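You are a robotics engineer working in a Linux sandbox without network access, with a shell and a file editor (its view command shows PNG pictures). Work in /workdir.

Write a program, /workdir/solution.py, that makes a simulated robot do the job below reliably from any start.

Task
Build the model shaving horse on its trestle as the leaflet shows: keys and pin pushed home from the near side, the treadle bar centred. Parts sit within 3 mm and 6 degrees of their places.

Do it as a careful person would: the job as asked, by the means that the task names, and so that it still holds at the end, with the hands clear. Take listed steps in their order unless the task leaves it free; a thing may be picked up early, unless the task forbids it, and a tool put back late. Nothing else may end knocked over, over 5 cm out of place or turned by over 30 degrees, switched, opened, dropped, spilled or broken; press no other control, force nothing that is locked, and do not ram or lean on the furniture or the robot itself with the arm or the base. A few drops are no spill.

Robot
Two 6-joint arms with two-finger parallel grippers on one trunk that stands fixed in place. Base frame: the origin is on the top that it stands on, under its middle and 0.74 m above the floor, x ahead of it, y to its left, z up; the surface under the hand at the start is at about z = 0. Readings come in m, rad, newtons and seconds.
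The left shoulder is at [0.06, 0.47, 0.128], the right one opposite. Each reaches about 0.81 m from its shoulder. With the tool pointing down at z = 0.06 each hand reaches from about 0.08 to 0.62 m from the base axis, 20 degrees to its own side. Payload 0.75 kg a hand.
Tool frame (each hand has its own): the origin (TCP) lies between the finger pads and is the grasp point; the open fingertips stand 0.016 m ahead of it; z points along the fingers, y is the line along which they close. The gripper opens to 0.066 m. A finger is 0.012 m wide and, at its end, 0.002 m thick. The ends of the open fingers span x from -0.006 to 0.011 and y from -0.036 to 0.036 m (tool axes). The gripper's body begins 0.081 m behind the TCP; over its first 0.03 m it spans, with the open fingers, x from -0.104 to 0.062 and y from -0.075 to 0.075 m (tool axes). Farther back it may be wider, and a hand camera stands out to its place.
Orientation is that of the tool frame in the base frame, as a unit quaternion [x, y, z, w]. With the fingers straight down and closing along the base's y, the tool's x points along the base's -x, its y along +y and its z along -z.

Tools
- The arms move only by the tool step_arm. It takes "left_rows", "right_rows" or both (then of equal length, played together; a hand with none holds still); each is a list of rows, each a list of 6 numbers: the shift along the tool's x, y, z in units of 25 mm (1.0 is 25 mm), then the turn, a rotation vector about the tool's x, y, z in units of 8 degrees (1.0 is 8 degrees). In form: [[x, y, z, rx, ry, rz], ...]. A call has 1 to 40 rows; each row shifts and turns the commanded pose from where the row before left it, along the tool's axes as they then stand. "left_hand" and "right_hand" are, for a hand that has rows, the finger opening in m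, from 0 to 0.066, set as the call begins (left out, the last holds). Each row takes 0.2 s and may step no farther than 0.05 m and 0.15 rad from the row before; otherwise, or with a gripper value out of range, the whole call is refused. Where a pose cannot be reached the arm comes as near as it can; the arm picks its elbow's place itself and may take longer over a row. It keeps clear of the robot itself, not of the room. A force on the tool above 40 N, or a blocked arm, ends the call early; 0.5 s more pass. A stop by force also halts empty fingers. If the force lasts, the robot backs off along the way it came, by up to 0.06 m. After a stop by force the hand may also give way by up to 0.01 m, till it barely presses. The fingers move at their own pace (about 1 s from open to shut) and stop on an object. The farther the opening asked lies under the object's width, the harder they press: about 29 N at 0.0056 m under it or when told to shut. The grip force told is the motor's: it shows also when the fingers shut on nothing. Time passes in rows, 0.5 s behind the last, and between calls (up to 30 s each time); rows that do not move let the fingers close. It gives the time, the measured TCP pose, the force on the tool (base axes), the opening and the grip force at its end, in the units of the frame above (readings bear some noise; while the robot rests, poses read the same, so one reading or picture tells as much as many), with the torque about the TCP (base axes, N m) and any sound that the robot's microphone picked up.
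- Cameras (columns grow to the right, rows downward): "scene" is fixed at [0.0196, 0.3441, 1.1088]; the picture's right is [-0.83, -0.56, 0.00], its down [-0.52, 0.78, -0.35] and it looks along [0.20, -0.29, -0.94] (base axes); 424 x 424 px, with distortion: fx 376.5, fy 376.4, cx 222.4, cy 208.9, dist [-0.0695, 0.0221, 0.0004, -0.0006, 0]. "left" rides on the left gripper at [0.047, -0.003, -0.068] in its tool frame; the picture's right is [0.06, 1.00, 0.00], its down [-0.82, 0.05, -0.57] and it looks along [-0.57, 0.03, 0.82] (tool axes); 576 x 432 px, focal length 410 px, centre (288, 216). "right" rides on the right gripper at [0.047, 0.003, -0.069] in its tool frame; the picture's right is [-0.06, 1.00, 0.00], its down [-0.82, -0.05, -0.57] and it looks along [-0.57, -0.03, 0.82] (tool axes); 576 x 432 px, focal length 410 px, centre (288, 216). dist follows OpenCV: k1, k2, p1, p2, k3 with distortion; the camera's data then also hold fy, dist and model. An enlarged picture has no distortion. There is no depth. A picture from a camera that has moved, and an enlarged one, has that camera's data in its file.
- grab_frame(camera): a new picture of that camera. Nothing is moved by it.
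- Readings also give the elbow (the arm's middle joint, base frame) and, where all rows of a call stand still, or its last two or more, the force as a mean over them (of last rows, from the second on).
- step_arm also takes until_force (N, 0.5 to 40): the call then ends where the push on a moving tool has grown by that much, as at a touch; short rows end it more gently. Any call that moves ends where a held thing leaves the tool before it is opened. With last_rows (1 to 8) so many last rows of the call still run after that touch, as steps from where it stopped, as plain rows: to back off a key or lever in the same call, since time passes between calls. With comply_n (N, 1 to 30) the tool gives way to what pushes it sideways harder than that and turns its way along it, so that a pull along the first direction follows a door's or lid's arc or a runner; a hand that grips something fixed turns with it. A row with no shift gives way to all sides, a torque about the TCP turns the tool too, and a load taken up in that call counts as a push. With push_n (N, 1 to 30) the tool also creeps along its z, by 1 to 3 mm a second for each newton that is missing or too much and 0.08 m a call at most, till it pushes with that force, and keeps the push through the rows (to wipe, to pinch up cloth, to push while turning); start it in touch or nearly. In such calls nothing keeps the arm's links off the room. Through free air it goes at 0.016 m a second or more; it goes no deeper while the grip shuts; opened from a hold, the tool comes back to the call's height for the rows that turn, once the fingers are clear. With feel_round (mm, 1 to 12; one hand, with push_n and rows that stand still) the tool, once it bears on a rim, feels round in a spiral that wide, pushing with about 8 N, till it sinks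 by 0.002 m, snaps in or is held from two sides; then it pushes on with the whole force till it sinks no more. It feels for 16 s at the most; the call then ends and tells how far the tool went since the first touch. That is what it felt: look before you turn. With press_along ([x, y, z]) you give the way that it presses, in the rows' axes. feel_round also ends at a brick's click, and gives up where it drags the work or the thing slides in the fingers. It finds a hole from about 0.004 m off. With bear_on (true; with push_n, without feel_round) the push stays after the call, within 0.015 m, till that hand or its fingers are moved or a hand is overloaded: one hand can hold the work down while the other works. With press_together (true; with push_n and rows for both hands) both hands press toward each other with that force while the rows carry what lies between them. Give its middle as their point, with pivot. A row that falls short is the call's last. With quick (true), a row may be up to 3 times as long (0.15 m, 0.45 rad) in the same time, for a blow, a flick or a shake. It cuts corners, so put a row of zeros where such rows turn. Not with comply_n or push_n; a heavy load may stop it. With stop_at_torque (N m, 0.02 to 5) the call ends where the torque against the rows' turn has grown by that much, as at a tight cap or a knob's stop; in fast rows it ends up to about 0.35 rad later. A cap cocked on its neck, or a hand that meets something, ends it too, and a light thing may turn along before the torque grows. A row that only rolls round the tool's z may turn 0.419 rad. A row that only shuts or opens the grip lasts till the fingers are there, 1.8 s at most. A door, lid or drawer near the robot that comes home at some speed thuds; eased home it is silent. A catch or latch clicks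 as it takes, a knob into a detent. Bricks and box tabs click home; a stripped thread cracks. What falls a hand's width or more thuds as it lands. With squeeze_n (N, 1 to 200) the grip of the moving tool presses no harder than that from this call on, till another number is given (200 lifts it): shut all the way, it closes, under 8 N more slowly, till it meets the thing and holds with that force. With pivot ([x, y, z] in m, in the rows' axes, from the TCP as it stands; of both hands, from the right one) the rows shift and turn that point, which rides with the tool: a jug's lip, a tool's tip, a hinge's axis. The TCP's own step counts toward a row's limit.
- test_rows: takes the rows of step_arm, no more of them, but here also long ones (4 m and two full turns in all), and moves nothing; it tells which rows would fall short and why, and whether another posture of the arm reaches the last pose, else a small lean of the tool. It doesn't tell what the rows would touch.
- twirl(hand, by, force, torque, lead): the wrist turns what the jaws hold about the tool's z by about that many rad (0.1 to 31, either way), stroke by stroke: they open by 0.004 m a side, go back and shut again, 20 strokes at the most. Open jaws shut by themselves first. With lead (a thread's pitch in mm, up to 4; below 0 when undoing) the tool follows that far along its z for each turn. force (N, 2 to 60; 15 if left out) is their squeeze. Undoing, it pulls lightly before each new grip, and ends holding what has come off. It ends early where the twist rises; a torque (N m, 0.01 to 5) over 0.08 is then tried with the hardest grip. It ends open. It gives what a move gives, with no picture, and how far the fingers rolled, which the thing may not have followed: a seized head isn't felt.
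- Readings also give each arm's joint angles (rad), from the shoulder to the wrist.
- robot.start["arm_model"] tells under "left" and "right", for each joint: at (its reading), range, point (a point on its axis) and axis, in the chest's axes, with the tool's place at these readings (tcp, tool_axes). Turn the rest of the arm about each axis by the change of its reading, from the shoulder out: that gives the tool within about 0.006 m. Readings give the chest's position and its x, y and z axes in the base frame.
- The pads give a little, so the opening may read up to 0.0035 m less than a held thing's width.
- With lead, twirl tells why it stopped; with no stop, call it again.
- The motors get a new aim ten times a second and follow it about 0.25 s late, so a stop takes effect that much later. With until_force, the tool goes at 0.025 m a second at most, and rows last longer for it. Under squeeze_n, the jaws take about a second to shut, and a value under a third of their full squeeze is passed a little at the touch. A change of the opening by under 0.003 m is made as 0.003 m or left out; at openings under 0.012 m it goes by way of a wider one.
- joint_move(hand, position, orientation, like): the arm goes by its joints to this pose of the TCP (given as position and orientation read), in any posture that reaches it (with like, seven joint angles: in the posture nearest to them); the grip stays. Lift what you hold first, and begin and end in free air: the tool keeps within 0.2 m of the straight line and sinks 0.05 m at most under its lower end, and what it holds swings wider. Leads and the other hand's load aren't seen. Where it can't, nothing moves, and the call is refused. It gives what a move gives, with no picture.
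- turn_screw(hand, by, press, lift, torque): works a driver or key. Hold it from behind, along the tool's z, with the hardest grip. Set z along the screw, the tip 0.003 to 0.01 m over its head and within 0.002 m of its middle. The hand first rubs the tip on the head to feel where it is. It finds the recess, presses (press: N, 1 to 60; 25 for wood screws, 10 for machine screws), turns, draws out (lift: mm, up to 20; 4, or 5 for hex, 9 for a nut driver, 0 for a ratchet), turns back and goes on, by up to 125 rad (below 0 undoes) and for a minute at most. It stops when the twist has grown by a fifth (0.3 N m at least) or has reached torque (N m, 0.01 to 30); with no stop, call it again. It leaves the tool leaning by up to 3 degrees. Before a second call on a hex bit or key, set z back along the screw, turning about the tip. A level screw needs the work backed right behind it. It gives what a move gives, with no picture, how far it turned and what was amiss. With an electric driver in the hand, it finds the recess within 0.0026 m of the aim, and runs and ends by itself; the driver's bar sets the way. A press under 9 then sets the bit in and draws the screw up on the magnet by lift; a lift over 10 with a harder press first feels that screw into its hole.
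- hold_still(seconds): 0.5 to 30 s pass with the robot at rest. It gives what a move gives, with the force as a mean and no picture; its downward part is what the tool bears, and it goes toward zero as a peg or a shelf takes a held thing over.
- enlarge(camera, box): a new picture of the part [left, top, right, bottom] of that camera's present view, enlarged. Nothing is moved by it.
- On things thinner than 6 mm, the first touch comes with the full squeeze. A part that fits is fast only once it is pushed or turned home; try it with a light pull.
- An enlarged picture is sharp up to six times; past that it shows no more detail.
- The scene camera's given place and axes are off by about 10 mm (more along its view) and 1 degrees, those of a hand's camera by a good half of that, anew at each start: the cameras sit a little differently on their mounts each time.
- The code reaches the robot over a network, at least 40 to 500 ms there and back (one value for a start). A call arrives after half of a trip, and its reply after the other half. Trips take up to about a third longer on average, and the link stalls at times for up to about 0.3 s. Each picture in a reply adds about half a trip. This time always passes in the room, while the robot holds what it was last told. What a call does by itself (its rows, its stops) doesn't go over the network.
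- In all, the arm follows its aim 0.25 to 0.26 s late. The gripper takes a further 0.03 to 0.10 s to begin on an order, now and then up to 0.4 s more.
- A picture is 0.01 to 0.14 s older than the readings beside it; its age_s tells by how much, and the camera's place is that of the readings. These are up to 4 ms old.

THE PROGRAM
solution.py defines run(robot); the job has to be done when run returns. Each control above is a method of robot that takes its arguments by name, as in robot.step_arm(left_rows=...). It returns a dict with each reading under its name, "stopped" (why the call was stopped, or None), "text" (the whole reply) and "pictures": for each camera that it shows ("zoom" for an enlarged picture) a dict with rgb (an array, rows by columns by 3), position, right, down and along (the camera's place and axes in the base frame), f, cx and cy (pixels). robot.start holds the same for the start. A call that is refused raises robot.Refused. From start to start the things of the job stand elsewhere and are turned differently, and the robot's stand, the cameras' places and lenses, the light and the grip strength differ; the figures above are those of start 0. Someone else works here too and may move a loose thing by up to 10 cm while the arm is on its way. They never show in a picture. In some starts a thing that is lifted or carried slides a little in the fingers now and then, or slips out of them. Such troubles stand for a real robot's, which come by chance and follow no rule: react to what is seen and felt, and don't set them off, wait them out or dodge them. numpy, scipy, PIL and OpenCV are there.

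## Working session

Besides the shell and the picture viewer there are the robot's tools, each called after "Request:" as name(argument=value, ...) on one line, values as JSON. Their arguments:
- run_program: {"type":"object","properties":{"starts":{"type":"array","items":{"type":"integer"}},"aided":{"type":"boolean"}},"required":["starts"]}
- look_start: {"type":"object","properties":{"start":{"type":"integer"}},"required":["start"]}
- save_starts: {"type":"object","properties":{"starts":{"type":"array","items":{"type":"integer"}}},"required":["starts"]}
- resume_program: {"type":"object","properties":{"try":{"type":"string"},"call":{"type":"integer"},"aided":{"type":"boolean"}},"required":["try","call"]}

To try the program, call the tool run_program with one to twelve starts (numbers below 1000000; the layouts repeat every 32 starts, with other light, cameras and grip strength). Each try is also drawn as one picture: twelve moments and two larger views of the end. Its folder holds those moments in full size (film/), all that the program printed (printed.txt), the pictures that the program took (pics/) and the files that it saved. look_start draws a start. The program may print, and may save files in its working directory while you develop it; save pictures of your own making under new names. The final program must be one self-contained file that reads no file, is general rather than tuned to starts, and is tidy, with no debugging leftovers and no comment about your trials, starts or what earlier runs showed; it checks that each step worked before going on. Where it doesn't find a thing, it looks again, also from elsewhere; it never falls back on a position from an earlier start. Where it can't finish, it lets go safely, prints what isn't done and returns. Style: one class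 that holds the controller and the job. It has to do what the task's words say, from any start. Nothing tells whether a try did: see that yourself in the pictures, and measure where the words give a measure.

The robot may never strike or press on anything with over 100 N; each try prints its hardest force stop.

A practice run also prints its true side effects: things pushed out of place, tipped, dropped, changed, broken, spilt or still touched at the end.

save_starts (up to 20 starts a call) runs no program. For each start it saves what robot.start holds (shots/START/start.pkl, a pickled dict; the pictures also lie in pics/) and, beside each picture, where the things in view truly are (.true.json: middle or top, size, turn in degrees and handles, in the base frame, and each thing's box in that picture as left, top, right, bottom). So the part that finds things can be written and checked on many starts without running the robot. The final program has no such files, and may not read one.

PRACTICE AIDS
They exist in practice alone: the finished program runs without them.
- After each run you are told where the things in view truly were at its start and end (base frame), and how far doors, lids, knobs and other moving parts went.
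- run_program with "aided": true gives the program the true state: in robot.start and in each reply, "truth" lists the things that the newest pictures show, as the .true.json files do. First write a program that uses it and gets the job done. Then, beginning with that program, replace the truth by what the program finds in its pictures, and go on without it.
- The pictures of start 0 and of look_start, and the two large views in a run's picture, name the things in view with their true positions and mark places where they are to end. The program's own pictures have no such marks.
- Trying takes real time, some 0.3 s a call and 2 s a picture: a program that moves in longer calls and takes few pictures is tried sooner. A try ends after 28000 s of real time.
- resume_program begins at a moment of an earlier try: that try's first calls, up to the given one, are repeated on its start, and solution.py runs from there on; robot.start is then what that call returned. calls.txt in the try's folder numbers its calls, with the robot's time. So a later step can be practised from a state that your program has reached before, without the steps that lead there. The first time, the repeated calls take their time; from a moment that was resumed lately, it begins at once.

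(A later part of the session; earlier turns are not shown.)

```bash
cd /workdir && cat src/g_survey.py src/h_plan.py
```

```text
    # ------------------------------------------------------------ getting to know the arms and the room

    def find_mount(self, arm, views):
        """Measure where a camera sits from the open fingers: they stay put in its pictures, and never show the table."""
        view = changed(views[0], tone=np.mean([each.tone for each in views], 0), frame=arm.mount, blockers=[], balls=None)
        model, gains = fingers(WIDE_OPEN), 0.5 - np.max([stuff_shares(each, arm.table)['table'] for each in views], 0)
        shift = breed(lambda shift: gains[sketch(view, model, pose(shift)) > 0].sum(),
                      self.random.normal(0, 7 * MM, (200, 3)), [3 * MM] * 3, self.random)
        hand = body(model, np.eye(4), changed(lens_freedom(view, 5 * MM, 0.6 * DEG), amounts=np.r_[shift / (5 * MM), 0, 0, 0]))
        arm.mount = inverse(best_fit([view], [hand]).frames[0]) @ arm.mount

    def sight_trestle(self, view, frame, count):
        """Measure where a view's camera is with regard to the trestle, which is near a pose; tells how well."""
        loose = lens_freedom(view, 10 * MM, 2.5 * DEG)
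        result = best_fit([view], [body(TRESTLE.model, frame, loose)], count=count)
        seen = inverse(result.frames[0]) @ view.frame
        covariance = loose.basis @ inverse(result.information) @ loose.basis.T + np.diag([0.7 * MM] * 3 + [0.2 * DEG] * 3) ** 2
        return Record(view=view, camera=seen, hits=result.hits.sum(), share=result.shares[0],
                      weights=np.linalg.cholesky(inverse(covariance)).T)

    def calibrate(self, sightings):
        """Fit both arms' small errors, and the trestle's place, to where the cameras were seen to be."""
        spreads = np.repeat([3 * MM, 1.5 * DEG, 1.5 * DEG, 1.5 * DEG, 3 * MM, 2 * DEG], 3)
        start = self.trestle.frame

        def misses(values):
            self.trestle.frame = nudged(start, np.array([*values[:2] * 0.05, 0, 0, 0, values[2] * 0.2]))
            parts = [values]
            for arm, errors in zip(self.arms, values[3:].reshape(2, -1) * spreads):
                arm.chain = changed(arm.drawn, base=nudged(arm.drawn.base, errors[:6]), offsets=errors[6:12],
                                    flange=nudged(at(x=3.3), errors[12:]))
                own = [each for each in sightings if each.view.arm is arm]
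                if own:
                    cameras = tool_at(arm.chain, np.array([each.view.joints for each in own])) @ arm.mount
                    twists = twist_between(cameras, self.trestle.frame @ np.array([each.camera for each in own]))
                    parts += [each.weights @ twist for each, twist in zip(own, twists)]
            return np.concatenate(parts)

        return misses(least_squares(misses, np.zeros(39), loss='soft_l1', f_scale=2, max_nfev=30).x)[39:]

    def find_walls(self, views):
        """Take the walls to stand where the table is last seen."""
        for view in views:
            ground = ground_points(view)
            on_table = ~grown(stuff_shares(view, view.arm.table)['table'] < 0.8, 4)
            ground = ground[grown(on_table, 4) & (np.linalg.norm(ground - view.frame[:3, 3], axis=2) < 0.65)]
            if len(ground) > 1000:
                self.walls = np.maximum(self.walls, np.percentile(ground[:, :2], 99.9, axis=0))

    def solids(self, without=()):
        """The models and poses of the things that stand about or are held."""
        loads = [(arm.load, self.tool(arm) @ arm.grip) for arm in self.arms if arm.load]
        return ([(thing.kind.model, thing.frame) for thing in self.standing(without)]
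                + [(thing.kind.model, frame) for thing, frame in loads if not any(thing is each for each in without)])

    def resting_poses(self, kind, point):
        """The ways in which a thing can rest at a point, on the table or on a holder that stands there."""
        height = 0.0
        for holder in self.standing():
            if kind.name in holder.kind.holds and np.all(np.abs(place(inverse(holder.frame), point)[:2])
                                                    < holder.kind.model.corners.max(0)[:2] + 10 * MM):
                height = holder.kind.floor
        return [shifted(rest, np.r_[point[:2], height]) for rest in kind.rests]

    def clearest(self, thing, views, frame, count):
        """The numbers of the views that show most of a thing at a pose."""
        others = self.solids([thing])
        sizes = [len(visible_edges(view, thing.kind.model, frame, others).points) for view in views]
        return [k for k in np.argsort(sizes)[::-1][:count] if sizes[k] >= 0.4 * max(sizes)]

    def identify(self, thing, views, frame):
        """Fit a thing, and the poses of it that look alike, to some views."""
        model, others = thing.kind.model, self.solids([thing])
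        best = None
        for tilt, count in ((2 * DEG, 1), (15 * DEG, 3)):
            for alike in thing.kind.alike:
                start = frame @ alike
                views = [changed(view, freedoms=[lens_freedom(view, 1 * MM, 0.15 * DEG)]) for view in views]
                loose = resting_freedom(model, start, 3 * MM, 4 * DEG, 1 * MM + 0.5 * tilt * model.radius, tilt)
                result = best_fit(views, [body(model, start, loose)], others, count=count)
                if best is None or result.merit > best.merit * (1 + tilt):
                    best = result
            if best.shares[0] > 0.62 or model.radius > 0.07:
                break
        return best

    def signs(self, views, without=(), walls=None):
        limits = np.array([NEAR_RIGHT_CORNER, self.walls - 2 * MM if walls is None else walls])
        return [evidence(view, self.solids(without), limits) for view in views]

    def find_leaflet(self, views):
        frame = cover_colour(views, self.signs(views, walls=(9, 9)), LEAFLET.model, self.random)
        frame = frame if frame[0, 1] > 0 else frame @ HALF_TURN
        loose = resting_freedom(LEAFLET.model, frame, 6 * MM, 1.5 * DEG)
        self.things[1].frame = best_fit(views, [body(LEAFLET.model, frame, loose)], self.solids()).frames[0]

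    def learn_arms(self, views, close_views):
        """Calibrate both arms against the trestle, which is known only roughly; tells whether that worked."""
        ways = [self.trestle.frame @ way for way in TRESTLE.alike]
        trials = [[self.sight_trestle(view, frame, 5) for view in close_views] for frame in ways]
        best = np.argmax([sum(each.hits * each.share ** 2 for each in trial) for trial in trials])
        self.trestle.frame, sightings = ways[best], trials[best]
        for count in (3, 1, 0):
            sightings = [each for each in sightings if each.share > 0.7 and each.hits > 150]
            while sightings:
                misses = np.linalg.norm(self.calibrate(sightings).reshape(-1, 6), axis=1)
                if misses.max() < 5:
                    break
                del sightings[misses.argmax()]
            if count:
                sightings = [self.sight_trestle(self.placed(view), self.trestle.frame, count) for view in views + close_views]
        return all(sum(each.view.arm is arm for each in sightings) >= 4 for arm in self.arms)

    def find(self, thing, views):
        """Search views for a thing whose place is not known; tells whether it was found."""
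        kind, guesses = thing.kind, []
        signs = self.signs(views, [thing])
        if kind is LEVER:
            guesses += [(1.0, holder.frame @ at(x, 0, 8)) for holder in self.standing() if holder.kind is BLOCK for x in (-60, 60)]
        for view, sign in zip(views, signs):
            for point in patches_of(view, sign, kind) if view.frame[2, 2] < -0.85 else ():
                guesses += [best_outline(view, sign, kind.model, frame, kind.model.radius)
                            for frame in self.resting_poses(kind, point)]
        best, tried = 0.2, []
        for score, frame in sorted(guesses, key=lambda guess: -guess[0]):
            if score < 0.1 or len(tried) == 5 or any(gap_between(frame, other)[0] < 5 * MM for other in tried):
                continue
            if box_distances(self.fixtures(), place(frame, kind.model.middle)) < 0:
                continue
            tried.append(frame)
            chosen = self.clearest(thing, views, frame, 3)
            result = self.identify(thing, [views[k] for k in chosen], frame)
            merit = result.shares[0] * (score + agreement([(views[k], signs[k]) for k in chosen], kind.model, result.frames[0])) / 2
            if merit > best:
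                best, thing.frame = merit, result.frames[0]
        return best > 0.2

    def survey(self, arm, places):
        """Views straight down on some places of the table."""
        return [self.look(arm) for x, y in places if self.watch(arm, np.array([x, y, 0]), 80 * DEG, 0.42)]

    def tour(self, scatter=0.0):
        """Views of the whole table."""
        views = []
        for arm in self.arms:
            places = np.multiply(SURVEY_PLACES, [1, -arm.side]) + self.random.normal(0, scatter, (len(SURVEY_PLACES), 2))
            views += self.survey(arm, places)
            self.park(arm)
        return views

    def explore(self):
        """Get to know the cameras, the arms, the room and the kit; tells whether the trestle was found."""
        for arm in self.arms:
            self.park(arm)
        for attempt in range(3):
            views = self.tour(0.03 * attempt)
            for arm in self.arms:
                own = [view for view in views if view.arm is arm]
                arm.table = table_colour(own)
                self.find_mount(arm, own)
            views = [self.placed(view) for view in views]
            self.trestle.frame = cover_colour(views, self.signs(views, [self.trestle]), TRESTLE.model, self.random)
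            close_views = []
            for arm in self.arms:
                for dip, distance, swing, roll, aside in TRESTLE_VIEWS:
                    point = place(self.trestle.frame, TRESTLE.model.middle) - arm.side * aside * Y
                    if self.watch(arm, point, dip * DEG, distance, [swing * DEG], roll * DEG):
                        close_views.append(self.look(arm))
                self.park(arm)
            if self.learn_arms(views, close_views):
                views = [self.placed(view) for view in views + close_views]
                self.find_walls(views)
                self.find_leaflet(views)
                self.find_kit(views)
                return True
        return False

    def find_kit(self, views):
        """Find the parts and their holders in views, and in some more if any are missed."""
        if not all([self.find(thing, views) for thing in self.things[2:]]):
            views = views + self.tour(0.05)
            for thing in self.things[2:]:
                if thing.frame is None:
                    self.find(thing, views)
        self.unexplored = []

    def find_trestle(self):
        """Measure anew where the trestle stands, with all that is on it; tells whether it was recognised."""
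        before, riders = self.trestle.frame, [thing for thing in self.things if thing.state in ('built', 'started')]
        views = []
        for arm in self.arms:
            self.park(self.other(arm))
            if not arm.load and self.watch(arm, place(before, TRESTLE.model.middle), 60 * DEG, 0.42):
                views.append(self.look(arm))
        for attempt in range(2 * bool(views)):
            start = cover_colour(views, self.signs(views, riders), TRESTLE.model, self.random) if attempt else before
            start = start if start[:3, 0] @ before[:3, 0] > 0 else start @ HALF_TURN
            loose = resting_freedom(TRESTLE.model, start, 10 * MM, 3 * DEG)
            bodies = [body(thing.kind.model, start @ inverse(before) @ thing.frame, loose) for thing in self.built]
            result = best_fit([self.unsure(view, 0.6) for view in views], bodies, self.solids(riders), count=5)
            if result.share > 0.58:
                for thing in riders:
                    thing.frame = result.frames[0] @ inverse(before) @ thing.frame
                return True
        return False

    def nearest_arm(self, point):
        return self.arms[int(point[1] < 0)]

    def search(self, thing):
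        """Look for a thing round where it was, and then all over the table; tells whether it was found."""
        last, thing.frame, thing.state = thing.frame, None, 'loose'
        if last is not None:
            arm = self.nearest_arm(last[:3, 3])
            self.park(self.other(arm))
            if self.find(thing, self.survey(arm, last[:2, 3] + [[0, 0.04], [0, -0.04]])):
                return True
            self.park(arm)
        return any(self.find(thing, self.tour(scatter)) for scatter in (0.03, 0.06))

    def inspect(self, thing):
        """Measure a loose part from close by and see which way round it is; tells whether it is still there."""
        kind = thing.kind
        middle = place(thing.frame, kind.model.middle)
        arm = self.nearest_arm(middle)
        self.park(self.other(arm))
        if not self.watch(arm, middle, 65 * DEG, 0.2 + kind.model.radius, subject=thing):
            return True
        view = self.look(arm, middle, 1.3 * kind.model.radius + 20 * MM)
        results = sorted((self.locate(thing, view, thing.frame @ alike) for alike in kind.alike), key=lambda each: -each.merit)
        if not results[0].there:
            return False
        thing.frame = results[0].frames[0]
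        if kind.mark and (kind is not KEY or results[1].merit > 0.7 * results[0].merit):
            self.read_mark(arm, thing)
        return True

    def read_mark(self, arm, thing):
        """See which way round a part is: a key by its taper, a tenon by the side on which its hole is countersunk."""
        kind, mark = thing.kind, at(*thing.kind.mark[0])
        point, axis = (thing.frame @ mark)[:3, 3], thing.frame[:3, :3] @ kind.mark[1]
        swing = np.arctan2(axis[1], axis[0]) - self.heading(arm, point)
        if not self.watch(arm, point, (30 if abs(axis[2]) < 0.7 else 70) * DEG, 0.19, [swing, swing + np.pi], subject=thing):
            return
        view, frames = self.look(arm, point, 30 * MM), thing.frame @ np.array(kind.alike)
        results = [best_fit([view], [body(kind.model, frame, freedom(point, 3 * MM, 1.5 * DEG))], self.solids([thing]))
                   for frame in frames]
        best = np.argmax([result.merit for result in results])
        if kind is not KEY:
            facing = int(place(inverse(frames[0]), view.frame[:3, 3])[1] > 0)
            face = results[best].frames[0] @ mark @ at(y=-7 if best == facing else 7)
            best = facing if mouth_excess(view, face) > 1.7 * MM else 1 - facing
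        thing.frame = frames[best]

    # ------------------------------------------------------------ choosing grips

    @staticmethod
    def ease(arm, tools, fitting=False):
        """The postures for stacks of tool poses, and for each stack a cost.

        That is endless out of reach, and high near joint limits and where the arm has had trouble before.
        """
        postures = joints_for(arm.chain, tools)
        room = np.minimum(joint_room(postures), 5 * (np.nan_to_num(wrist_radius(postures)) - 0.11)).min(0)
        smooth = np.abs(postures - postures[0]).max((0, -1)) < 0.9
        stretch = np.maximum(0.95 - postures[..., 2].min(0), 0)
        costs = 0.045 / (np.abs(room) + 0.005) + 1.2 * (1 + tools[0, ..., 2, 2]) + (12 if fitting else 3) * stretch ** 2
        for trouble in arm.troubles:
            costs += 1.5 * np.exp(-np.sum((postures[0] - trouble) ** 2, -1) / 0.3 ** 2)
        return postures, np.where((room > 0.012) & smooth, costs, np.inf)

    def grip_costs(self, arm, thing, grips, frames, lead, fitting=False):
        """For each pose of a part and each grip, the cost of taking or leaving it there and carrying it by a lead."""
        tools, boxes = frames[:, None] @ grips.tools, self.obstacles([thing], fitting)
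        table, chosen = np.full(tools.shape[:2], np.inf), tools[..., 2, 2] < 0.3
        chosen[chosen] = np.all(box_distances(boxes, place(tools[chosen], HAND_BALLS[[0, 6, 8, 10], :3])) > 0.018, -1)
        tools, widths = tools[chosen], np.broadcast_to(grips.widths, chosen.shape)[chosen]
        postures, costs = self.ease(arm, np.stack([tools, tools @ RETREAT, shifted(tools, lead), shifted(tools, lead / 2)]), fitting)
        for width, stage in itertools.product(np.unique(widths), range(len(postures))):
            balls = np.r_[HAND_BALLS, finger_balls(opening_for(width) if stage < 2 else width)]
            which = np.isfinite(costs) & (widths == width)
            room = free_room(arm.chain, postures[stage][which], balls, boxes, padding=6 * MM)
            costs[which] += np.where(room > 0.5 * MM, 1 * MM / (np.abs(room) + 0.5 * MM), np.inf)
        table[chosen] = costs + np.maximum(3 * MM - place(tools, FINGER_TIP * Z[None])[:, 0, 2], 0) / (2.5 * MM)
        return table

    def way_out(self, step, side):
        return -side * self.parts[step.on].frame[:3, :3] @ step.way

    def homes(self, step):
        """The poses in which a step's part is in its place."""
        return self.parts[step.on].frame @ step.seat @ step.kind.same

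    def stroke(self, arm, thing, step, side, start, end):
        """A move of a part from one depth, or from outside, to another; with each grip's cost and home pose."""
        grips, out = grips_on(thing.kind.name), self.way_out(step, side)
        frames = shifted(self.homes(step), out * end)
        lead = out * (step.gate + STANDOFF - end) + HEADROOM if start is None else out * (start - end)
        costs = self.grip_costs(arm, thing, grips, frames, lead, True) + grips.costs
        if start is None and step.level:
            mouths = pose(place(frames, thing.kind.tip[None]) + out * (step.watched - step.gate))
            mouths = (inverse(frames[:, None] @ grips.tools @ arm.mount) @ mouths)[..., :3, 3]
            costs += 2 * (np.abs(mouths[..., 1]) > 0.46 * mouths[..., 2])
        elif start is not None and np.isfinite(costs).any():
            costs += self.grip_costs(arm, thing, grips, shifted(frames, lead), np.zeros(3)) / 2
        return Record(arm=arm, step=step, side=side, end=end, costs=costs.min(0), homes=costs.argmin(0))

    def first_strokes(self, thing, step):
        """The strokes that bring a part from outside either home, or to a pause from which it can be got home."""
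        strokes = []
        for side in (1, -1) if step.kind is BAR else (1,):
            strokes += [self.stroke(arm, thing, step, side, None, 0.0) for arm in self.arms]
            if len(step.ends) > 1:
                rest = min(self.stroke(arm, thing, step, side, step.ends[1], 0.0).costs.min() for arm in self.arms)
                pauses = [self.stroke(arm, thing, step, side, None, step.ends[-1]) for arm in self.arms if np.isfinite(rest)]
                strokes += [changed(each, costs=each.costs + rest + 1) for each in pauses]
        return strokes

    def plan_onward(self, thing, step):
        """The plan to take a part that is partway in as far as one grip can."""
        strokes, side = [], thing.stroke.side
        for end in step.ends[(step.ends < thing.depth - 4 * MM) | (step.ends == 0)]:
            strokes += [self.stroke(arm, thing, step, side, thing.depth, end) for arm in self.arms]
            if min(each.costs.min() for each in strokes) < 5:
                break
        stroke = min(strokes, key=lambda each: each.costs.min() + 100 * each.end)
        best = self.cheapest(stroke.costs, thing)
        thing.frame = thing.frame @ inverse(step.kind.same[thing.stroke.home]) @ step.kind.same[stroke.homes[best]]
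        thing.stroke = changed(stroke, home=stroke.homes[best])
        return Record(cost=stroke.costs[best], arm=stroke.arm, grip=some_grips(grips_on(thing.kind.name), [best]),
                      stroke=thing.stroke)

    def cheapest(self, costs, thing):
        """The number of a low cost, chosen the more at random the more often the part has given trouble."""
        return np.argmin(costs + thing.failures * self.random.uniform(0, 0.5, len(costs)))

    def free_spots(self, thing, height=0.0):
        """Some poses in which a part could be let go at a height over the table, with room all round."""
        balls, count = thing.kind.balls, 12000
        x, y, yaw = self.random.uniform((0.06, -0.5, -np.pi), (0.58, 0.5, np.pi), (count, 3)).T
        rests = np.array(thing.kind.rests)[self.random.integers(len(thing.kind.rests), size=count)]
        frames = pose(np.c_[x, y, np.full(count, height)], spin(Z, yaw)) @ rests @ self.random.choice(thing.kind.same, count)
        room = box_distances(self.obstacles([thing])[1:], place(frames, balls[:, :3])) - balls[:, 3]
        return frames[room.min(1) > 12 * MM]

    def best_spot(self, thing, spots, legs):
        """The spot that is cheapest for all the legs, each an arm and its grips: the cost, the pose and the first grip."""
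        legs = [(arm, some_grips(grips, np.argsort(grips.costs)[:min(60, np.isfinite(grips.costs).sum())])) for arm, grips in legs]
        rough = np.zeros(len(spots))
        for arm, grips in legs:
            tools = spots[:, None] @ grips.tools
            costs = np.full(tools.shape[:2], np.inf)
            level = (tools[..., 2, 2] < -0.3) & (place(tools, finger_balls(0.02)[:6, :3])[..., 2].min(-1) > -3 * MM)
            costs[level] = self.ease(arm, tools[level][None])[1]
            rough = rough + (costs + grips.costs).min(1, initial=np.inf)
            spots, rough = spots[np.isfinite(rough)], rough[np.isfinite(rough)]
        if not len(spots):
            return np.inf, None, None
        spots = spots[np.argsort(rough + self.random.uniform(0, 0.8, len(rough)))[:150]]
        tables = [self.grip_costs(arm, thing, grips, spots, LIFT) + grips.costs for arm, grips in legs]
        totals = sum(table.min(1) for table in tables)
        best = totals.argmin()
        return totals[best], spots[best], some_grips(legs[0][1], [tables[0][best].argmin()])

    def finishing_legs(self, thing, strokes):
        """Each arm with its grips, costed by the cheapest of its strokes."""
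        grips = grips_on(thing.kind.name)
        return [(arm, changed(grips, costs=np.min([each.costs for each in strokes if each.arm is arm], 0))) for arm in self.arms]

    def plan(self, thing, strokes):
        """The arm and grip to take a loose part with, and its stroke if it need not be laid down and taken anew."""
        grips = grips_on(thing.kind.name)
        taking = {arm.name: self.grip_costs(arm, thing, grips, thing.frame[None], LIFT)[0] for arm in self.arms}
        stroke = min(strokes, key=lambda each: (taking[each.arm.name] + each.costs).min())
        costs = taking[stroke.arm.name] + stroke.costs
        best = self.cheapest(costs, thing)
        plans = [Record(cost=costs[best], arm=stroke.arm, grip=some_grips(grips, [best]), stroke=changed(stroke, home=stroke.homes[best]))]
        if plans[0].cost > 8:
            spots = self.free_spots(thing)
            for arm, leg in itertools.product(self.arms, self.finishing_legs(thing, strokes)):
                cost, _, grip = self.best_spot(thing, spots, [(arm, changed(grips, costs=taking[arm.name] + grips.costs)), leg])
                plans.append(Record(cost=cost + 2, arm=arm, grip=grip, stroke=None))
        for askew, arm in itertools.product((False, True), self.arms):
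            if min(each.cost for each in plans) > 22:
                grips = grips_on(thing.kind.name, askew)
                costs = self.grip_costs(arm, thing, grips, thing.frame[None], LIFT)[0] + grips.costs
                best = self.cheapest(costs, thing)
                plans.append(Record(cost=costs[best] + 16, arm=arm, grip=some_grips(grips, [best]), stroke=None))
        return min(plans, key=lambda each: each.cost)
```

```bash
cd /workdir && cat src/i_measure.py
```

```text
    # ------------------------------------------------------------ measuring hands, parts and the model against each other

    @staticmethod
    def unsure(view, scale=1.0):
        """A view whose camera may be off by as much as its arm may."""
        return changed(view, freedoms=[freedom(view.tool[:3, 3], 3 * MM * view.doubt * scale, 1 * DEG * view.doubt * scale)])

    @staticmethod
    def adopt(view):
        """Fix an arm by how far its camera was found to be off."""
        view.arm.fix, view.arm.doubt = moved(view.fix, *view.freedoms), TRACKED

    def grip_freedom(self, arm, scale=1.0):
        tool = self.tool(arm)
        return freedom(tool[:3, 3], np.multiply([2, 0.6, 2], MM * scale), np.multiply([1, 2.5, 1], DEG * scale), tool[:3, :3])

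    def locate(self, thing, view, frame):
        """Fit a resting part near a pose to a view; the result also holds the fitted view, and tells if the part is there."""
        model, view = thing.kind.model, self.unsure(view)
        level = min(np.abs(frame[2, :3] - rest[2, :3]).max() for rest in thing.kind.rests) < 0.06 or len(thing.kind.same) > 2
        rest = resting_freedom(model, frame, 3 * MM, 3 * DEG, 0.5 * MM, (0.5 if level else 3) * DEG)
        result = best_fit([view], [body(model, frame, rest)], self.solids([thing]))
        fitted = changed(view, frame=moved(view.frame, *view.freedoms))
        colour = agreement([(fitted, self.signs([fitted], [thing])[0])], model, result.frames[0])
        return changed(result, view=view, colour=colour, there=colour > (-0.2 if result.share > 0.7 else 0.25) and result.share > 0.4)

    def fit_grip(self, arm, view):
        """How a part lies in a hand by that hand's own view, and by which share it is matched better than it was."""
        others, best = self.solids([arm.load]), None

        def held(scale):
            return [body(arm.load.kind.model, view.tool @ arm.grip, self.grip_freedom(arm, scale))]

        for scale, count in ((1, 2), (4, 6)):
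            result = best_fit([view], held(scale), others, count=count)
            best = result if best is None or result.merit > 1.05 * best.merit else best
            if best.share >= arm.grip_share:
                break
        arm.grip_share = min(0.9 * best.share, 0.7)
        return inverse(view.tool) @ best.frames[0], best.share - fit([view], held(0.05), others, spread=0.9).share

    def assembly(self, scale):
        """Bodies for the trestle, which may have moved, and the parts that are built, each at its seat and with its play."""
        frame = self.trestle.frame
        bodies = {0: body(TRESTLE.model, frame, resting_freedom(TRESTLE.model, frame, 1 * MM * scale, 0.3 * DEG * scale))}
        for number, step in enumerate(LEAFLET_STEPS, 1):
            if self.in_place(number):
                part, parent = self.parts[number], bodies[step.on]
                frame = parent.frame @ step.seat @ step.kind.same[part.stroke.home]
                last = parent.frame @ inverse(self.parts[step.on].frame) @ part.frame
                play = freedom((frame @ step.pivot)[:3, 3], step.play[:3], step.play[3:], parent.frame[:3, :3])
                play.amounts = np.clip(np.linalg.pinv(play.basis) @ twist_between(frame @ step.pivot, last @ step.pivot), -3, 3)
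                bodies[number] = body(step.kind.model, frame, *parent.freedoms, play)
        return list(bodies.values())

    def fit_cameras(self, views, bodies, others):
        """Fit the cameras of views, one after the other, to what is built; tells whether all recognised it."""
        return all([best_fit(views[:k + 1], bodies, others, freedoms_of([view, *bodies])).hits[-1].sum() > 25
                    for k, view in enumerate(views)])

    def fit_load(self, arm, views, bodies):
        """Fit the part that an arm holds, as it lay in the hand or as it may have slipped, along with all else."""
        thing, own, results = arm.load, views[0], []
        slipped, gain = self.fit_grip(arm, own)
        slip = self.grip_freedom(arm, 0.6 if thing.depth > thing.stroke.step.gate - 10 * MM else 0.3)
        views = [changed(view, creep=view.blockers[HANDS.index(arm.name)][1] @ inverse(own.tool)) for view in views]
        free, others = [*freedoms_of([*views, *bodies]), slip], self.solids([*self.built, thing])
        start = np.concatenate([each.amounts for each in free])
        for grip in [arm.grip, slipped][:1 + (gain > 0.1)]:
            load = body(thing.kind.model, own.tool @ grip, *own.freedoms, slip, held=True)
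            set_amounts(free, start)
            best_fit(views, [*bodies, load], others, load.freedoms, 4)
            results.append(fit(views, [*bodies, load], others, free))
        best = max(results, key=lambda result: result.merit)
        set_amounts(free, best.amounts)
        return best

    def measure(self, thing, views):
        """Fit the arms, what is built and a part that is held or in its hole to views; tells whether all was recognised.

        The first view is from the hand at work.
        """
        arm, bodies = views[0].arm, self.assembly(max(view.doubt for view in views))
        views, others = [self.unsure(view) for view in views], self.solids(self.built)
        if not self.fit_cameras(views[bool(arm.load):], bodies, others):
            return False
        result = self.fit_load(arm, views, bodies) if arm.load else fit(views, bodies, others)
        if min(result.share, result.shares[-1] if arm.load else 1) < 0.4:
            return False
        for view in views:
            self.adopt(view)
        for each, frame in zip(self.built, result.frames):
            each.frame = frame
        if arm.load:
            arm.grip = inverse(moved(views[0].tool, *views[0].freedoms)) @ result.frames[-1]
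            thing.frame = self.tool(arm) @ arm.grip
            return True
        return self.find_depth(thing, [changed(view, frame=moved(view.frame, *view.freedoms)) for view in views])

    def find_depth(self, thing, views):
        """Slide a part along its hole, to where views show it; tells whether they do."""
        step, others, results = thing.stroke.step, self.solids([thing]), []
        play = np.maximum(2 * step.play, np.r_[step.way ** 2 * 5 * MM, 0, 0, 0])
        for depth in [thing.depth, *np.arange(0, step.borne + 10 * MM, 14 * MM)]:
            frame = self.on_way(thing.stroke, depth, 0.0)
            loose = freedom(place(frame, step.kind.model.middle), play[:3], play[3:], self.parts[step.on].frame[:3, :3])
            views = [changed(view, freedoms=[lens_freedom(view, 0.2 * MM, 0.05 * DEG)]) for view in views]
            results.append(best_fit(views, [body(step.kind.model, frame, loose)], others, count=2))
            results[-1].depth = self.depth_of(thing.stroke, results[-1].frames[0])
        best = max(results, key=lambda each: each.merit - min(abs(each.depth - thing.depth) / (4 * MM), 3) - 9 * (each.depth < -6 * MM))
        if best.share > 0.45:
            thing.frame, thing.depth = best.frames[0], best.depth
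        return best.share > 0.45

    def both_views(self, arm, focus):
        """The view from the hand at work, and a close one from the hand that looks on."""
        return [self.look(arm), self.look(self.other(arm), focus, WINDOW)]

    def measure_load(self, arm, post, twice):
        """Measure a held part, if wished or needed from both stands of the arm that looks on; tells whether all was recognised."""
        onlooker, arm.doubt = self.other(arm), max(arm.doubt, 0.7 * twice)
        views = self.both_views(arm, post.focus)
        if not twice and self.measure(arm.load, views):
            return True
        post.stands.reverse()
        if self.travel(onlooker, post.stands[0]):
            views.append(self.look(onlooker, post.focus, WINDOW))
        return any(self.measure(arm.load, chosen) for chosen in (views, views[::2], views[:2]) if len(chosen) > 1)

    def examine(self, thing):
        """Measure a part in its hole from where it is seen well; tells whether it is there."""
        middle, out = place(thing.frame, thing.kind.model.middle), self.way_out(thing.stroke.step, 1)
        middle = middle + out * max(0.0, 20 * MM * (thing.kind is PIN))
        first = self.arms[(int(middle[1] < 0) + thing.failures) % 2]
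        for arm, swings in ((first, (1.0, -1.0)), (self.other(first), (1.0, -1.0)), (first, (0.0,))):
            if arm is not first:
                self.find_trestle()
            self.park(self.other(arm))
            side = yaw_of(self.trestle.frame) + np.pi / 2 - self.heading(arm, middle)
            if (self.watch(arm, middle, (20 if thing.kind is BAR else 50) * DEG, 0.24, np.add(swings, side), subject=thing)
                    and self.measure(thing, [self.look(arm, middle, thing.kind.model.radius + 35 * MM)])):
                return True
        return False

    def insight(self, view, thing, frame, focus):
        """How much a view tells of a part at a pose with regard to what is built, as information on a twist at the focus."""
        scene = [(thing.kind.model, frame), *[(each.kind.model, each.frame) for each in self.built]]
        others, sums = self.solids([thing, *self.built]), np.zeros((2, 6, 6)) + np.eye(6) / (5 * MM) ** 2
        for k, (model, frame) in enumerate(scene):
            edges = visible_edges(view, model, frame, [*scene[:k], *scene[k + 1:], *others], 12)
            rows = np.einsum('ni,nij->nj', edges.across, pixel_rates(view, edges.points, freedom(focus, 1, 20)))
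            sums[min(k, 1)] += rows.T @ (rows * (edges.weight * edges.say)[:, None]) / 2
        sight = focus - view.frame[:3, 3]
        bias = block_diag(np.outer(sight, sight) * 0.015 ** 2, -skew(unit(sight)) @ skew(unit(sight)) * (0.35 * MM) ** 2)
        return inverse(inverse(sums).sum(0) + bias + np.eye(6) * (0.1 * MM) ** 2)

    def look_on(self, worker, thing, focus, poses):
        """Choose two stands from which the free arm's camera best shows a held part meet its place, and go to one.

        They keep clear of the part's poses. Gives the point watched and the stands, or None.
        """
        arm, tools = self.other(worker), poses @ inverse(worker.grip)
        postures = np.r_[joints_for(worker.chain, np.r_[tools, tools[-1:] @ RETREAT]), worker.joints[None]]
        centres, radii = self.balls(worker, postures[np.isfinite(postures).all(1)])
        grid = np.array(list(itertools.product(np.arange(0, 360, 15) * DEG, np.array([3, 12, 24, 38, 55]) * DEG,
                                               (0.17, 0.23, 0.31, 0.42), np.arange(-150, 181, 30) * DEG)))
        numbers, cameras, stands = self.viewpoints(arm, focus, grid, (centres.reshape(-1, 3), np.tile(radii, len(centres))), GLANCES)
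        costs = (2 * grid[numbers, 2] + 0.02 / joint_room(stands) - 2 * np.sum(cameras[:, :3, 2] * unit(focus - cameras[:, :3, 3]), 1)
                 + thing.failures * self.random.uniform(0, 0.3, len(numbers)))
        order = np.argsort(costs)
        order = order[np.unique(numbers[order] // 48, return_index=True)[1]]
        lens, gains = lens_of(self.robot.start['pictures'][arm.name]), np.zeros((2, len(order), 6, 6))
        for (stage, frame), (slot, k) in itertools.product(enumerate(poses[1:]), enumerate(order)):
            view = Record(frame=cameras[k], balls=arm_balls(worker.chain, postures[1 + stage], HAND_BALLS),
                          blockers=[(fingers(worker.gap), tools[1 + stage]), (fingers(WIDE_OPEN), cameras[k] @ inverse(arm.mount))], **lens)
            view.focal = grid[numbers[k], 2] * lens['centre'][1] / WINDOW
            view.centre = 2 * view.centre - project(view, focus)[0]
            gains[stage, slot] = self.insight(view, thing, frame, focus)
        costs, stands = costs[order], stands[order]
        both = gains[:, :, None] + gains[:, None] + np.eye(6) / (3 * MM) ** 2
        costs = (np.tensordot([0.7, 0.3], np.log(np.trace(inverse(both), axis1=-2, axis2=-1)), 1) + (costs + costs[:, None]) / 2
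                 + 0.03 * np.abs(stands - stands[:, None]).sum(2))
        for _ in range(4 * bool(len(order))):
            first, second = np.unravel_index(costs.argmin(), costs.shape)
            if self.travel(arm, stands[first], WIDE_OPEN):
                return Record(focus=focus, stands=list(stands[[first, second]]))
            costs[first] = costs[:, first] = np.inf
        return None
```

```bash
cd /workdir && cat src/j_work.py
```

```text
    # ------------------------------------------------------------ handling parts

    def holds(self, arm):
        """Whether a hand still has its part; if not, the part counts as lost below it."""
        if arm.load and arm.gap < 0.4 * arm.width:
            frame = self.tool(arm) @ arm.grip
            arm.load.frame, arm.load.state = shifted(frame, -place(frame, arm.load.kind.model.corners)[:, 2].min() * Z), 'lost'
            arm.load = None
            self.set_fingers(arm, opening_for(arm.width))
        return bool(arm.load)

    def sight(self, arm, thing):
        """Measure a part against the hand that comes for it; tells whether it is where it was."""
        view, before = self.look(arm), thing.frame
        if thing.state == 'started':
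            return self.measure(thing, [view])
        result = self.locate(thing, view, thing.frame)
        if result.there:
            thing.frame = result.frames[0]
            self.adopt(result.view)
        else:
            thing.state = 'lost'
        return result.there and gap_between(before, thing.frame)[0] < 12 * MM

    def reach_for(self, arm, thing, anchor, tool, opening):
        """Bring open fingers round a part, to a pose in the frame of an anchor; tells whether they are there."""
        self.park(self.other(arm))
        if not (self.travel(arm, joints_for(arm.chain, anchor.frame @ tool @ RETREAT), opening) and self.sight(arm, thing)):
            return False
        way = (anchor.frame @ tool)[:3, 2]
        if (self.settle(arm, anchor.frame @ tool @ at(z=-25), way, 1.8 * MM) and self.glide(arm, anchor.frame @ tool @ at(z=-5))
                and self.sight(arm, thing) and self.settle(arm, anchor.frame @ tool, way, tries=2)):
            return True
        self.withdraw(arm)
        return False

    def pick(self, arm, thing, grip):
        """Take a part with a grip, and lift it if it is loose; tells whether it is then in the hand."""
        tool, arm.width = grip.tools[0], grip.widths[0]
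        if not self.reach_for(arm, thing, thing, tool, opening_for(arm.width)):
            return False
        if not (self.squeeze(arm) and -5 * MM < arm.gap - arm.width < 4 * MM):
            arm.troubles.append(arm.joints)
            self.set_fingers(arm, opening_for(arm.width))
            self.withdraw(arm)
            return False
        arm.grip = inverse(self.tool(arm)) @ thing.frame
        arm.grip = shifted(arm.grip, -place(arm.grip, tool[:3, 3])[1] * Y)
        arm.load, arm.grip_share, loose, thing.state = thing, 0.7, thing.state == 'loose', 'held'
        if loose:
            self.glide(arm, shifted(self.tool(arm), LIFT))
        if self.holds(arm):
            arm.grip = self.fit_grip(arm, self.look(arm))[0]
        return self.holds(arm)

    def withdraw(self, arm):
        self.relax(arm)
        self.glide(arm, self.tool(arm) @ RETREAT)

    def release(self, arm, state):
        """Let go of a part that is borne by something, and draw the hand back."""
        self.relax(arm)
        arm.load.frame, arm.load.state = self.tool(arm) @ arm.grip, state
        arm.load = None
        self.set_fingers(arm, opening_for(arm.width))
        self.withdraw(arm)

    def put_down(self, arm, legs=()):
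        """Lay a held part on the table, if possible where one of the legs can take it up."""
        thing = arm.load
        held = (arm, grip_set([inverse(arm.grip)], [arm.width], [0.0]))
        self.park(self.other(arm))
        for height in np.multiply([0, 0, 4, 8, 15, 30], MM):
            spots, grips = self.free_spots(thing, height), grips_on(thing.kind.name)
            for choices in ([[leg] for leg in legs], [[(each, grips)] for each in self.arms], [[]]):
                cost, spot, _ = min([(np.inf, None, None)] + [self.best_spot(thing, spots, [held, *more]) for more in choices],
                                    key=lambda result: result[0])
                if np.isfinite(cost):
                    break
            if spot is not None and self.travel(arm, joints_for(arm.chain, shifted(spot, LIFT) @ inverse(arm.grip))):
                if self.holds(arm):
                    arm.grip = self.fit_grip(arm, self.look(arm))[0]
                    self.settle(arm, shifted(spot, 10 * MM * Z) @ inverse(arm.grip), -Z, 2.5 * MM)
                    self.glide(arm, shifted(spot, -4 * MM * Z) @ inverse(arm.grip), 3 * MM)
                if self.holds(arm):
                    self.release(arm, 'loose')
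                    thing.frame = pose(np.r_[thing.frame[:2, 3], spot[2, 3] - height], spot[:3, :3])
            if not self.holds(arm):
                return

    # ------------------------------------------------------------ fitting parts

    def on_way(self, stroke, depth, rise=1.0):
        """The pose that a stroke's part should have at a depth."""
        step = stroke.step
        rise = rise * step.rise * np.clip(depth / step.gate, 0, 1) * Z
        return shifted(self.homes(step)[stroke.home], self.way_out(step, stroke.side) * depth + rise)

    def depth_of(self, stroke, frame):
        tip = stroke.step.kind.tip
        return (place(frame, tip) - place(self.on_way(stroke, 0), tip)) @ self.way_out(stroke.step, stroke.side)

    def progress(self, thing):
        """A part's depth, and how far its tip and its bearing are off its way."""
        depth, tip = self.depth_of(thing.stroke, thing.frame), thing.kind.tip
        wanted = self.on_way(thing.stroke, depth)
        return depth, np.linalg.norm(place(thing.frame, tip) - place(wanted, tip)), gap_between(thing.frame, wanted)[1]

    def line_up(self, arm):
        """Bring the free arm to its post, and the held part before its hole; gives that post, or None."""
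        thing, stroke, step = arm.load, arm.load.stroke, arm.load.stroke.step
        focus = place(self.homes(step)[0], thing.kind.tip) + self.way_out(step, stroke.side) * step.watched
        if thing.depth == np.inf:
            first = [shifted(self.on_way(stroke, step.gate + STANDOFF), HEADROOM), self.on_way(stroke, step.gate + HOVER)]
            if not (self.park(arm) or self.holds(arm)):
                return None
        else:
            first = [self.on_way(stroke, thing.depth)] * 2
        post = self.look_on(arm, thing, focus, np.array([*first, self.on_way(stroke, stroke.end)]))
        ready = post and (thing.depth < np.inf or self.travel(arm, joints_for(arm.chain, first[0] @ inverse(arm.grip))))
        return post if ready else None

    def insert(self, arm, post):
        """Work the held part along its way to its stroke's end, measuring it after each move; tells whether it got there."""
        thing, stroke, step = arm.load, arm.load.stroke, arm.load.stroke.step
        way = -self.way_out(step, stroke.side)
        probe, stride, beyond = np.multiply((5, 9, 1.5) if step.level else (7, 15, 4), MM)
        seated = stroke.end == 0 and thing.kind is not BAR and thing.kind is not KEY
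        within = 3 * MM if stroke.end or thing.kind is KEY else min(0.7 * step.home, 2 * MM)
        tolerance, stalls, start, goal = 0.7 * MM, 0, np.inf, np.inf

        def tool_for(depth):
            return self.on_way(stroke, depth) @ inverse(arm.grip)

        for _ in range(50):
            twice = goal == np.inf and start > step.gate - 3 * MM
            if stalls > 7 or not (self.holds(arm) and self.measure_load(arm, post, twice)):
                return False
            depth, astray, askew = self.progress(thing)
            if (goal < 0 and depth < within) if seated else abs(depth - stroke.end) < within:
                return True
            goal = max(goal, stroke.end)
            stalled = goal < np.inf and depth > goal + 0.6 * np.clip(start - goal, 0, 8 * MM)
            thing.depth, stalls, start, goal = depth, stalls + stalled, depth, np.inf
            deepest = -beyond * (1 + stalls / 3) if seated else stroke.end + 1 * MM * (thing.kind is KEY)
            outside = depth > step.gate - (3 if stalled else 2) * MM
            if stalled and stalls % 2:
                goal = max(depth - probe, deepest)
                going = self.wiggle(arm, tool_for(goal), way, (2 + stalls / 3) * MM)
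            elif outside and (stalled or depth > step.gate + 2 * HOVER or astray + 0.02 * askew > tolerance):
                tolerance, going = tolerance + 0.12 * MM, True
                if abs(depth - step.gate - HOVER) > HOVER:
                    going = self.approach(arm, tool_for(step.gate + 3 * HOVER), way, not stalled)
                going = going and self.settle(arm, tool_for(step.gate + HOVER), way, 0.9 * MM)
            elif outside:
                tolerance, goal = 0.7 * MM, step.gate - probe
                going = self.glide(arm, shifted(self.tool(arm), way * (depth - goal)), 3 * MM)
            elif stalled or depth < stroke.end:
                going = self.glide(arm, tool_for(max(depth + 4 * MM * stalled, stroke.end + 1 * MM)), 3 * MM)
            else:
                goal = max(depth - stride * np.clip(2 - astray / HOVER, 0.35, 1), deepest)
                going = self.glide(arm, tool_for(goal), 3 * MM)
            stalls += 2 * (not going)
        return False

    def carry_out(self, arm):
        """Insert the held part, let it go and measure it; if it will not go in, lay it down again."""
        thing, stroke, step = arm.load, arm.load.stroke, arm.load.stroke.step
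        for _ in range(2):
            post = self.line_up(arm)
            arrived = post is not None and self.insert(arm, post)
            if not self.holds(arm):
                return
            thing.frame, thing.failures = self.tool(arm) @ arm.grip, thing.failures + (not arrived)
            thing.depth, astray, _ = self.progress(thing)
            if arrived or (astray < 20 * MM and thing.depth < step.borne):
                self.release(arm, 'started')
                return self.check(thing, self.both_views(arm, place(thing.frame, thing.kind.tip)), thing.kind is not KEY)
            arm.troubles.append(arm.joints)
            if (post or astray < 20 * MM) and thing.depth < step.gate + 2 * HOVER:
                self.glide(arm, shifted(self.tool(arm), self.way_out(step, stroke.side) * (step.gate + 3 * HOVER - thing.depth)))
            thing.depth = np.inf
        self.put_down(arm)

    def pinch(self, key):
        """Press a key home with one finger on its head and one behind its tenon; tells whether there is room for that."""
        tenon = self.parts[key.stroke.step.on]
        middle = pose((0, -10 * MM, key.stroke.step.seat[2, 3] + 5.6 * MM))
        tools = [middle @ turned(Y, lean) @ pose(rotation=hand_axes(heading)) @ pose(-FINGER_TIP * Z)
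                 for lean in np.arange(-24, 25, 4) for heading in (0, np.pi)]
        grips = grip_set(tools, [WIDE_OPEN] * len(tools), np.zeros(len(tools)))
        costs = np.array([self.grip_costs(arm, key, grips, tenon.frame[None], np.zeros(3))[0] for arm in self.arms])
        hand, best = np.unravel_index(self.cheapest(costs.ravel(), key), costs.shape)
        if not np.isfinite(costs.min()):
            return False
        arm = self.arms[hand]
        if self.reach_for(arm, key, tenon, tools[best], WIDE_OPEN):
            self.set_fingers(arm, PINCH_GAP - min(key.pinches, 3) * MM)
            key.depth, key.pinches = np.clip(arm.gap - PINCH_GAP - 1 * MM, 0, key.depth), key.pinches + 1
            self.set_fingers(arm, arm.gap + 20 * MM)
            self.withdraw(arm)
            self.check(key, [self.look(arm)])
        key.failures += key.state != 'built'
        key.pinches *= key.state != 'built'
        return True

    def check(self, part, views, finished=True):
        """See how a part that was let go sits, and count it as built if it is in its place."""
        if not ((views and self.measure(part, views)) or self.examine(part)):
            part.state = 'lost'
            return
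        step, (depth, astray, askew) = part.stroke.step, self.progress(part)
        if finished and abs(depth) < step.home and astray < 1.8 * MM + 2 * step.play[0] and askew < 5 * DEG + step.play[4]:
            part.state = 'built'

    # ------------------------------------------------------------ the job

    def advance(self, number):
        """Make one attempt at a step: take a part, and put it in or lay it down better."""
        step, thing = LEAFLET_STEPS[number - 1], self.parts[number]
        if thing and thing.state == 'started':
            if thing.kind is KEY and thing.depth < 11 * MM and self.pinch(thing):
                return
            plan = self.plan_onward(thing, step)
        else:
            parts = [thing for thing in self.things if thing.kind is step.kind and thing.state in ('loose', 'lost')]
            for thing in parts:
                if thing.state == 'lost':
                    self.search(thing)
            known = [thing for thing in parts if thing.frame is not None] or [thing for thing in parts[:1] if self.search(thing)]
            if not known:
                return
            strokes = self.first_strokes(known[0], step)
            thing = known[0] if len(known) == 1 else min(known, key=lambda each: self.plan(each, strokes).cost + 3 * each.failures)
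            self.parts[number], thing.depth = thing, np.inf
            if not self.inspect(thing):
                thing.state = 'lost'
                return
            plan = self.plan(thing, strokes)
        if not (np.isfinite(plan.cost) and self.pick(plan.arm, thing, plan.grip)):
            thing.failures += 1
            if thing.state == 'started':
                self.check(thing, None)
        elif plan.stroke:
            thing.stroke = plan.stroke
            self.carry_out(plan.arm)
        else:
            self.put_down(plan.arm, self.finishing_legs(thing, strokes))

    def in_place(self, number):
        return self.parts[number] is not None and self.parts[number].state == 'built'

    def build(self, number):
        """Do one step of the leaflet; tells whether its part is in place."""
        for _ in range(12):
            if self.in_place(number) or any(arm.load for arm in self.arms):
                break
            troubles = sum(thing.failures for thing in self.things)
            self.advance(number)
            if sum(thing.failures for thing in self.things) > troubles:
                self.find_trestle()
        return self.in_place(number)

    def review(self):
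        """Measure again all that later work may have shaken loose; tells whether it is still in place."""
        for part in self.built[1:]:
            if any(part.kind is kind for kind in (KEY, PIN, BAR, PAD)):
                part.state = 'started'
                self.check(part, None)
        return len(self.built) == len(self.parts)

    def run(self):
        numbers = range(1, len(self.parts))
        for _ in range(4 * self.explore()):
            if not all(self.build(number) for number in numbers) or self.review():
                break
        for arm in self.arms:
            if arm.load:
                self.put_down(arm)
            self.park(arm)
        missing = [LEAFLET_STEPS[number - 1].kind.name for number in numbers if not self.in_place(number)]
        print('Not in place: ' + ', '.join(missing) + '.' if missing else 'The shaving horse is built.')


def run(robot):
    HorseBuilder(robot).run()
```

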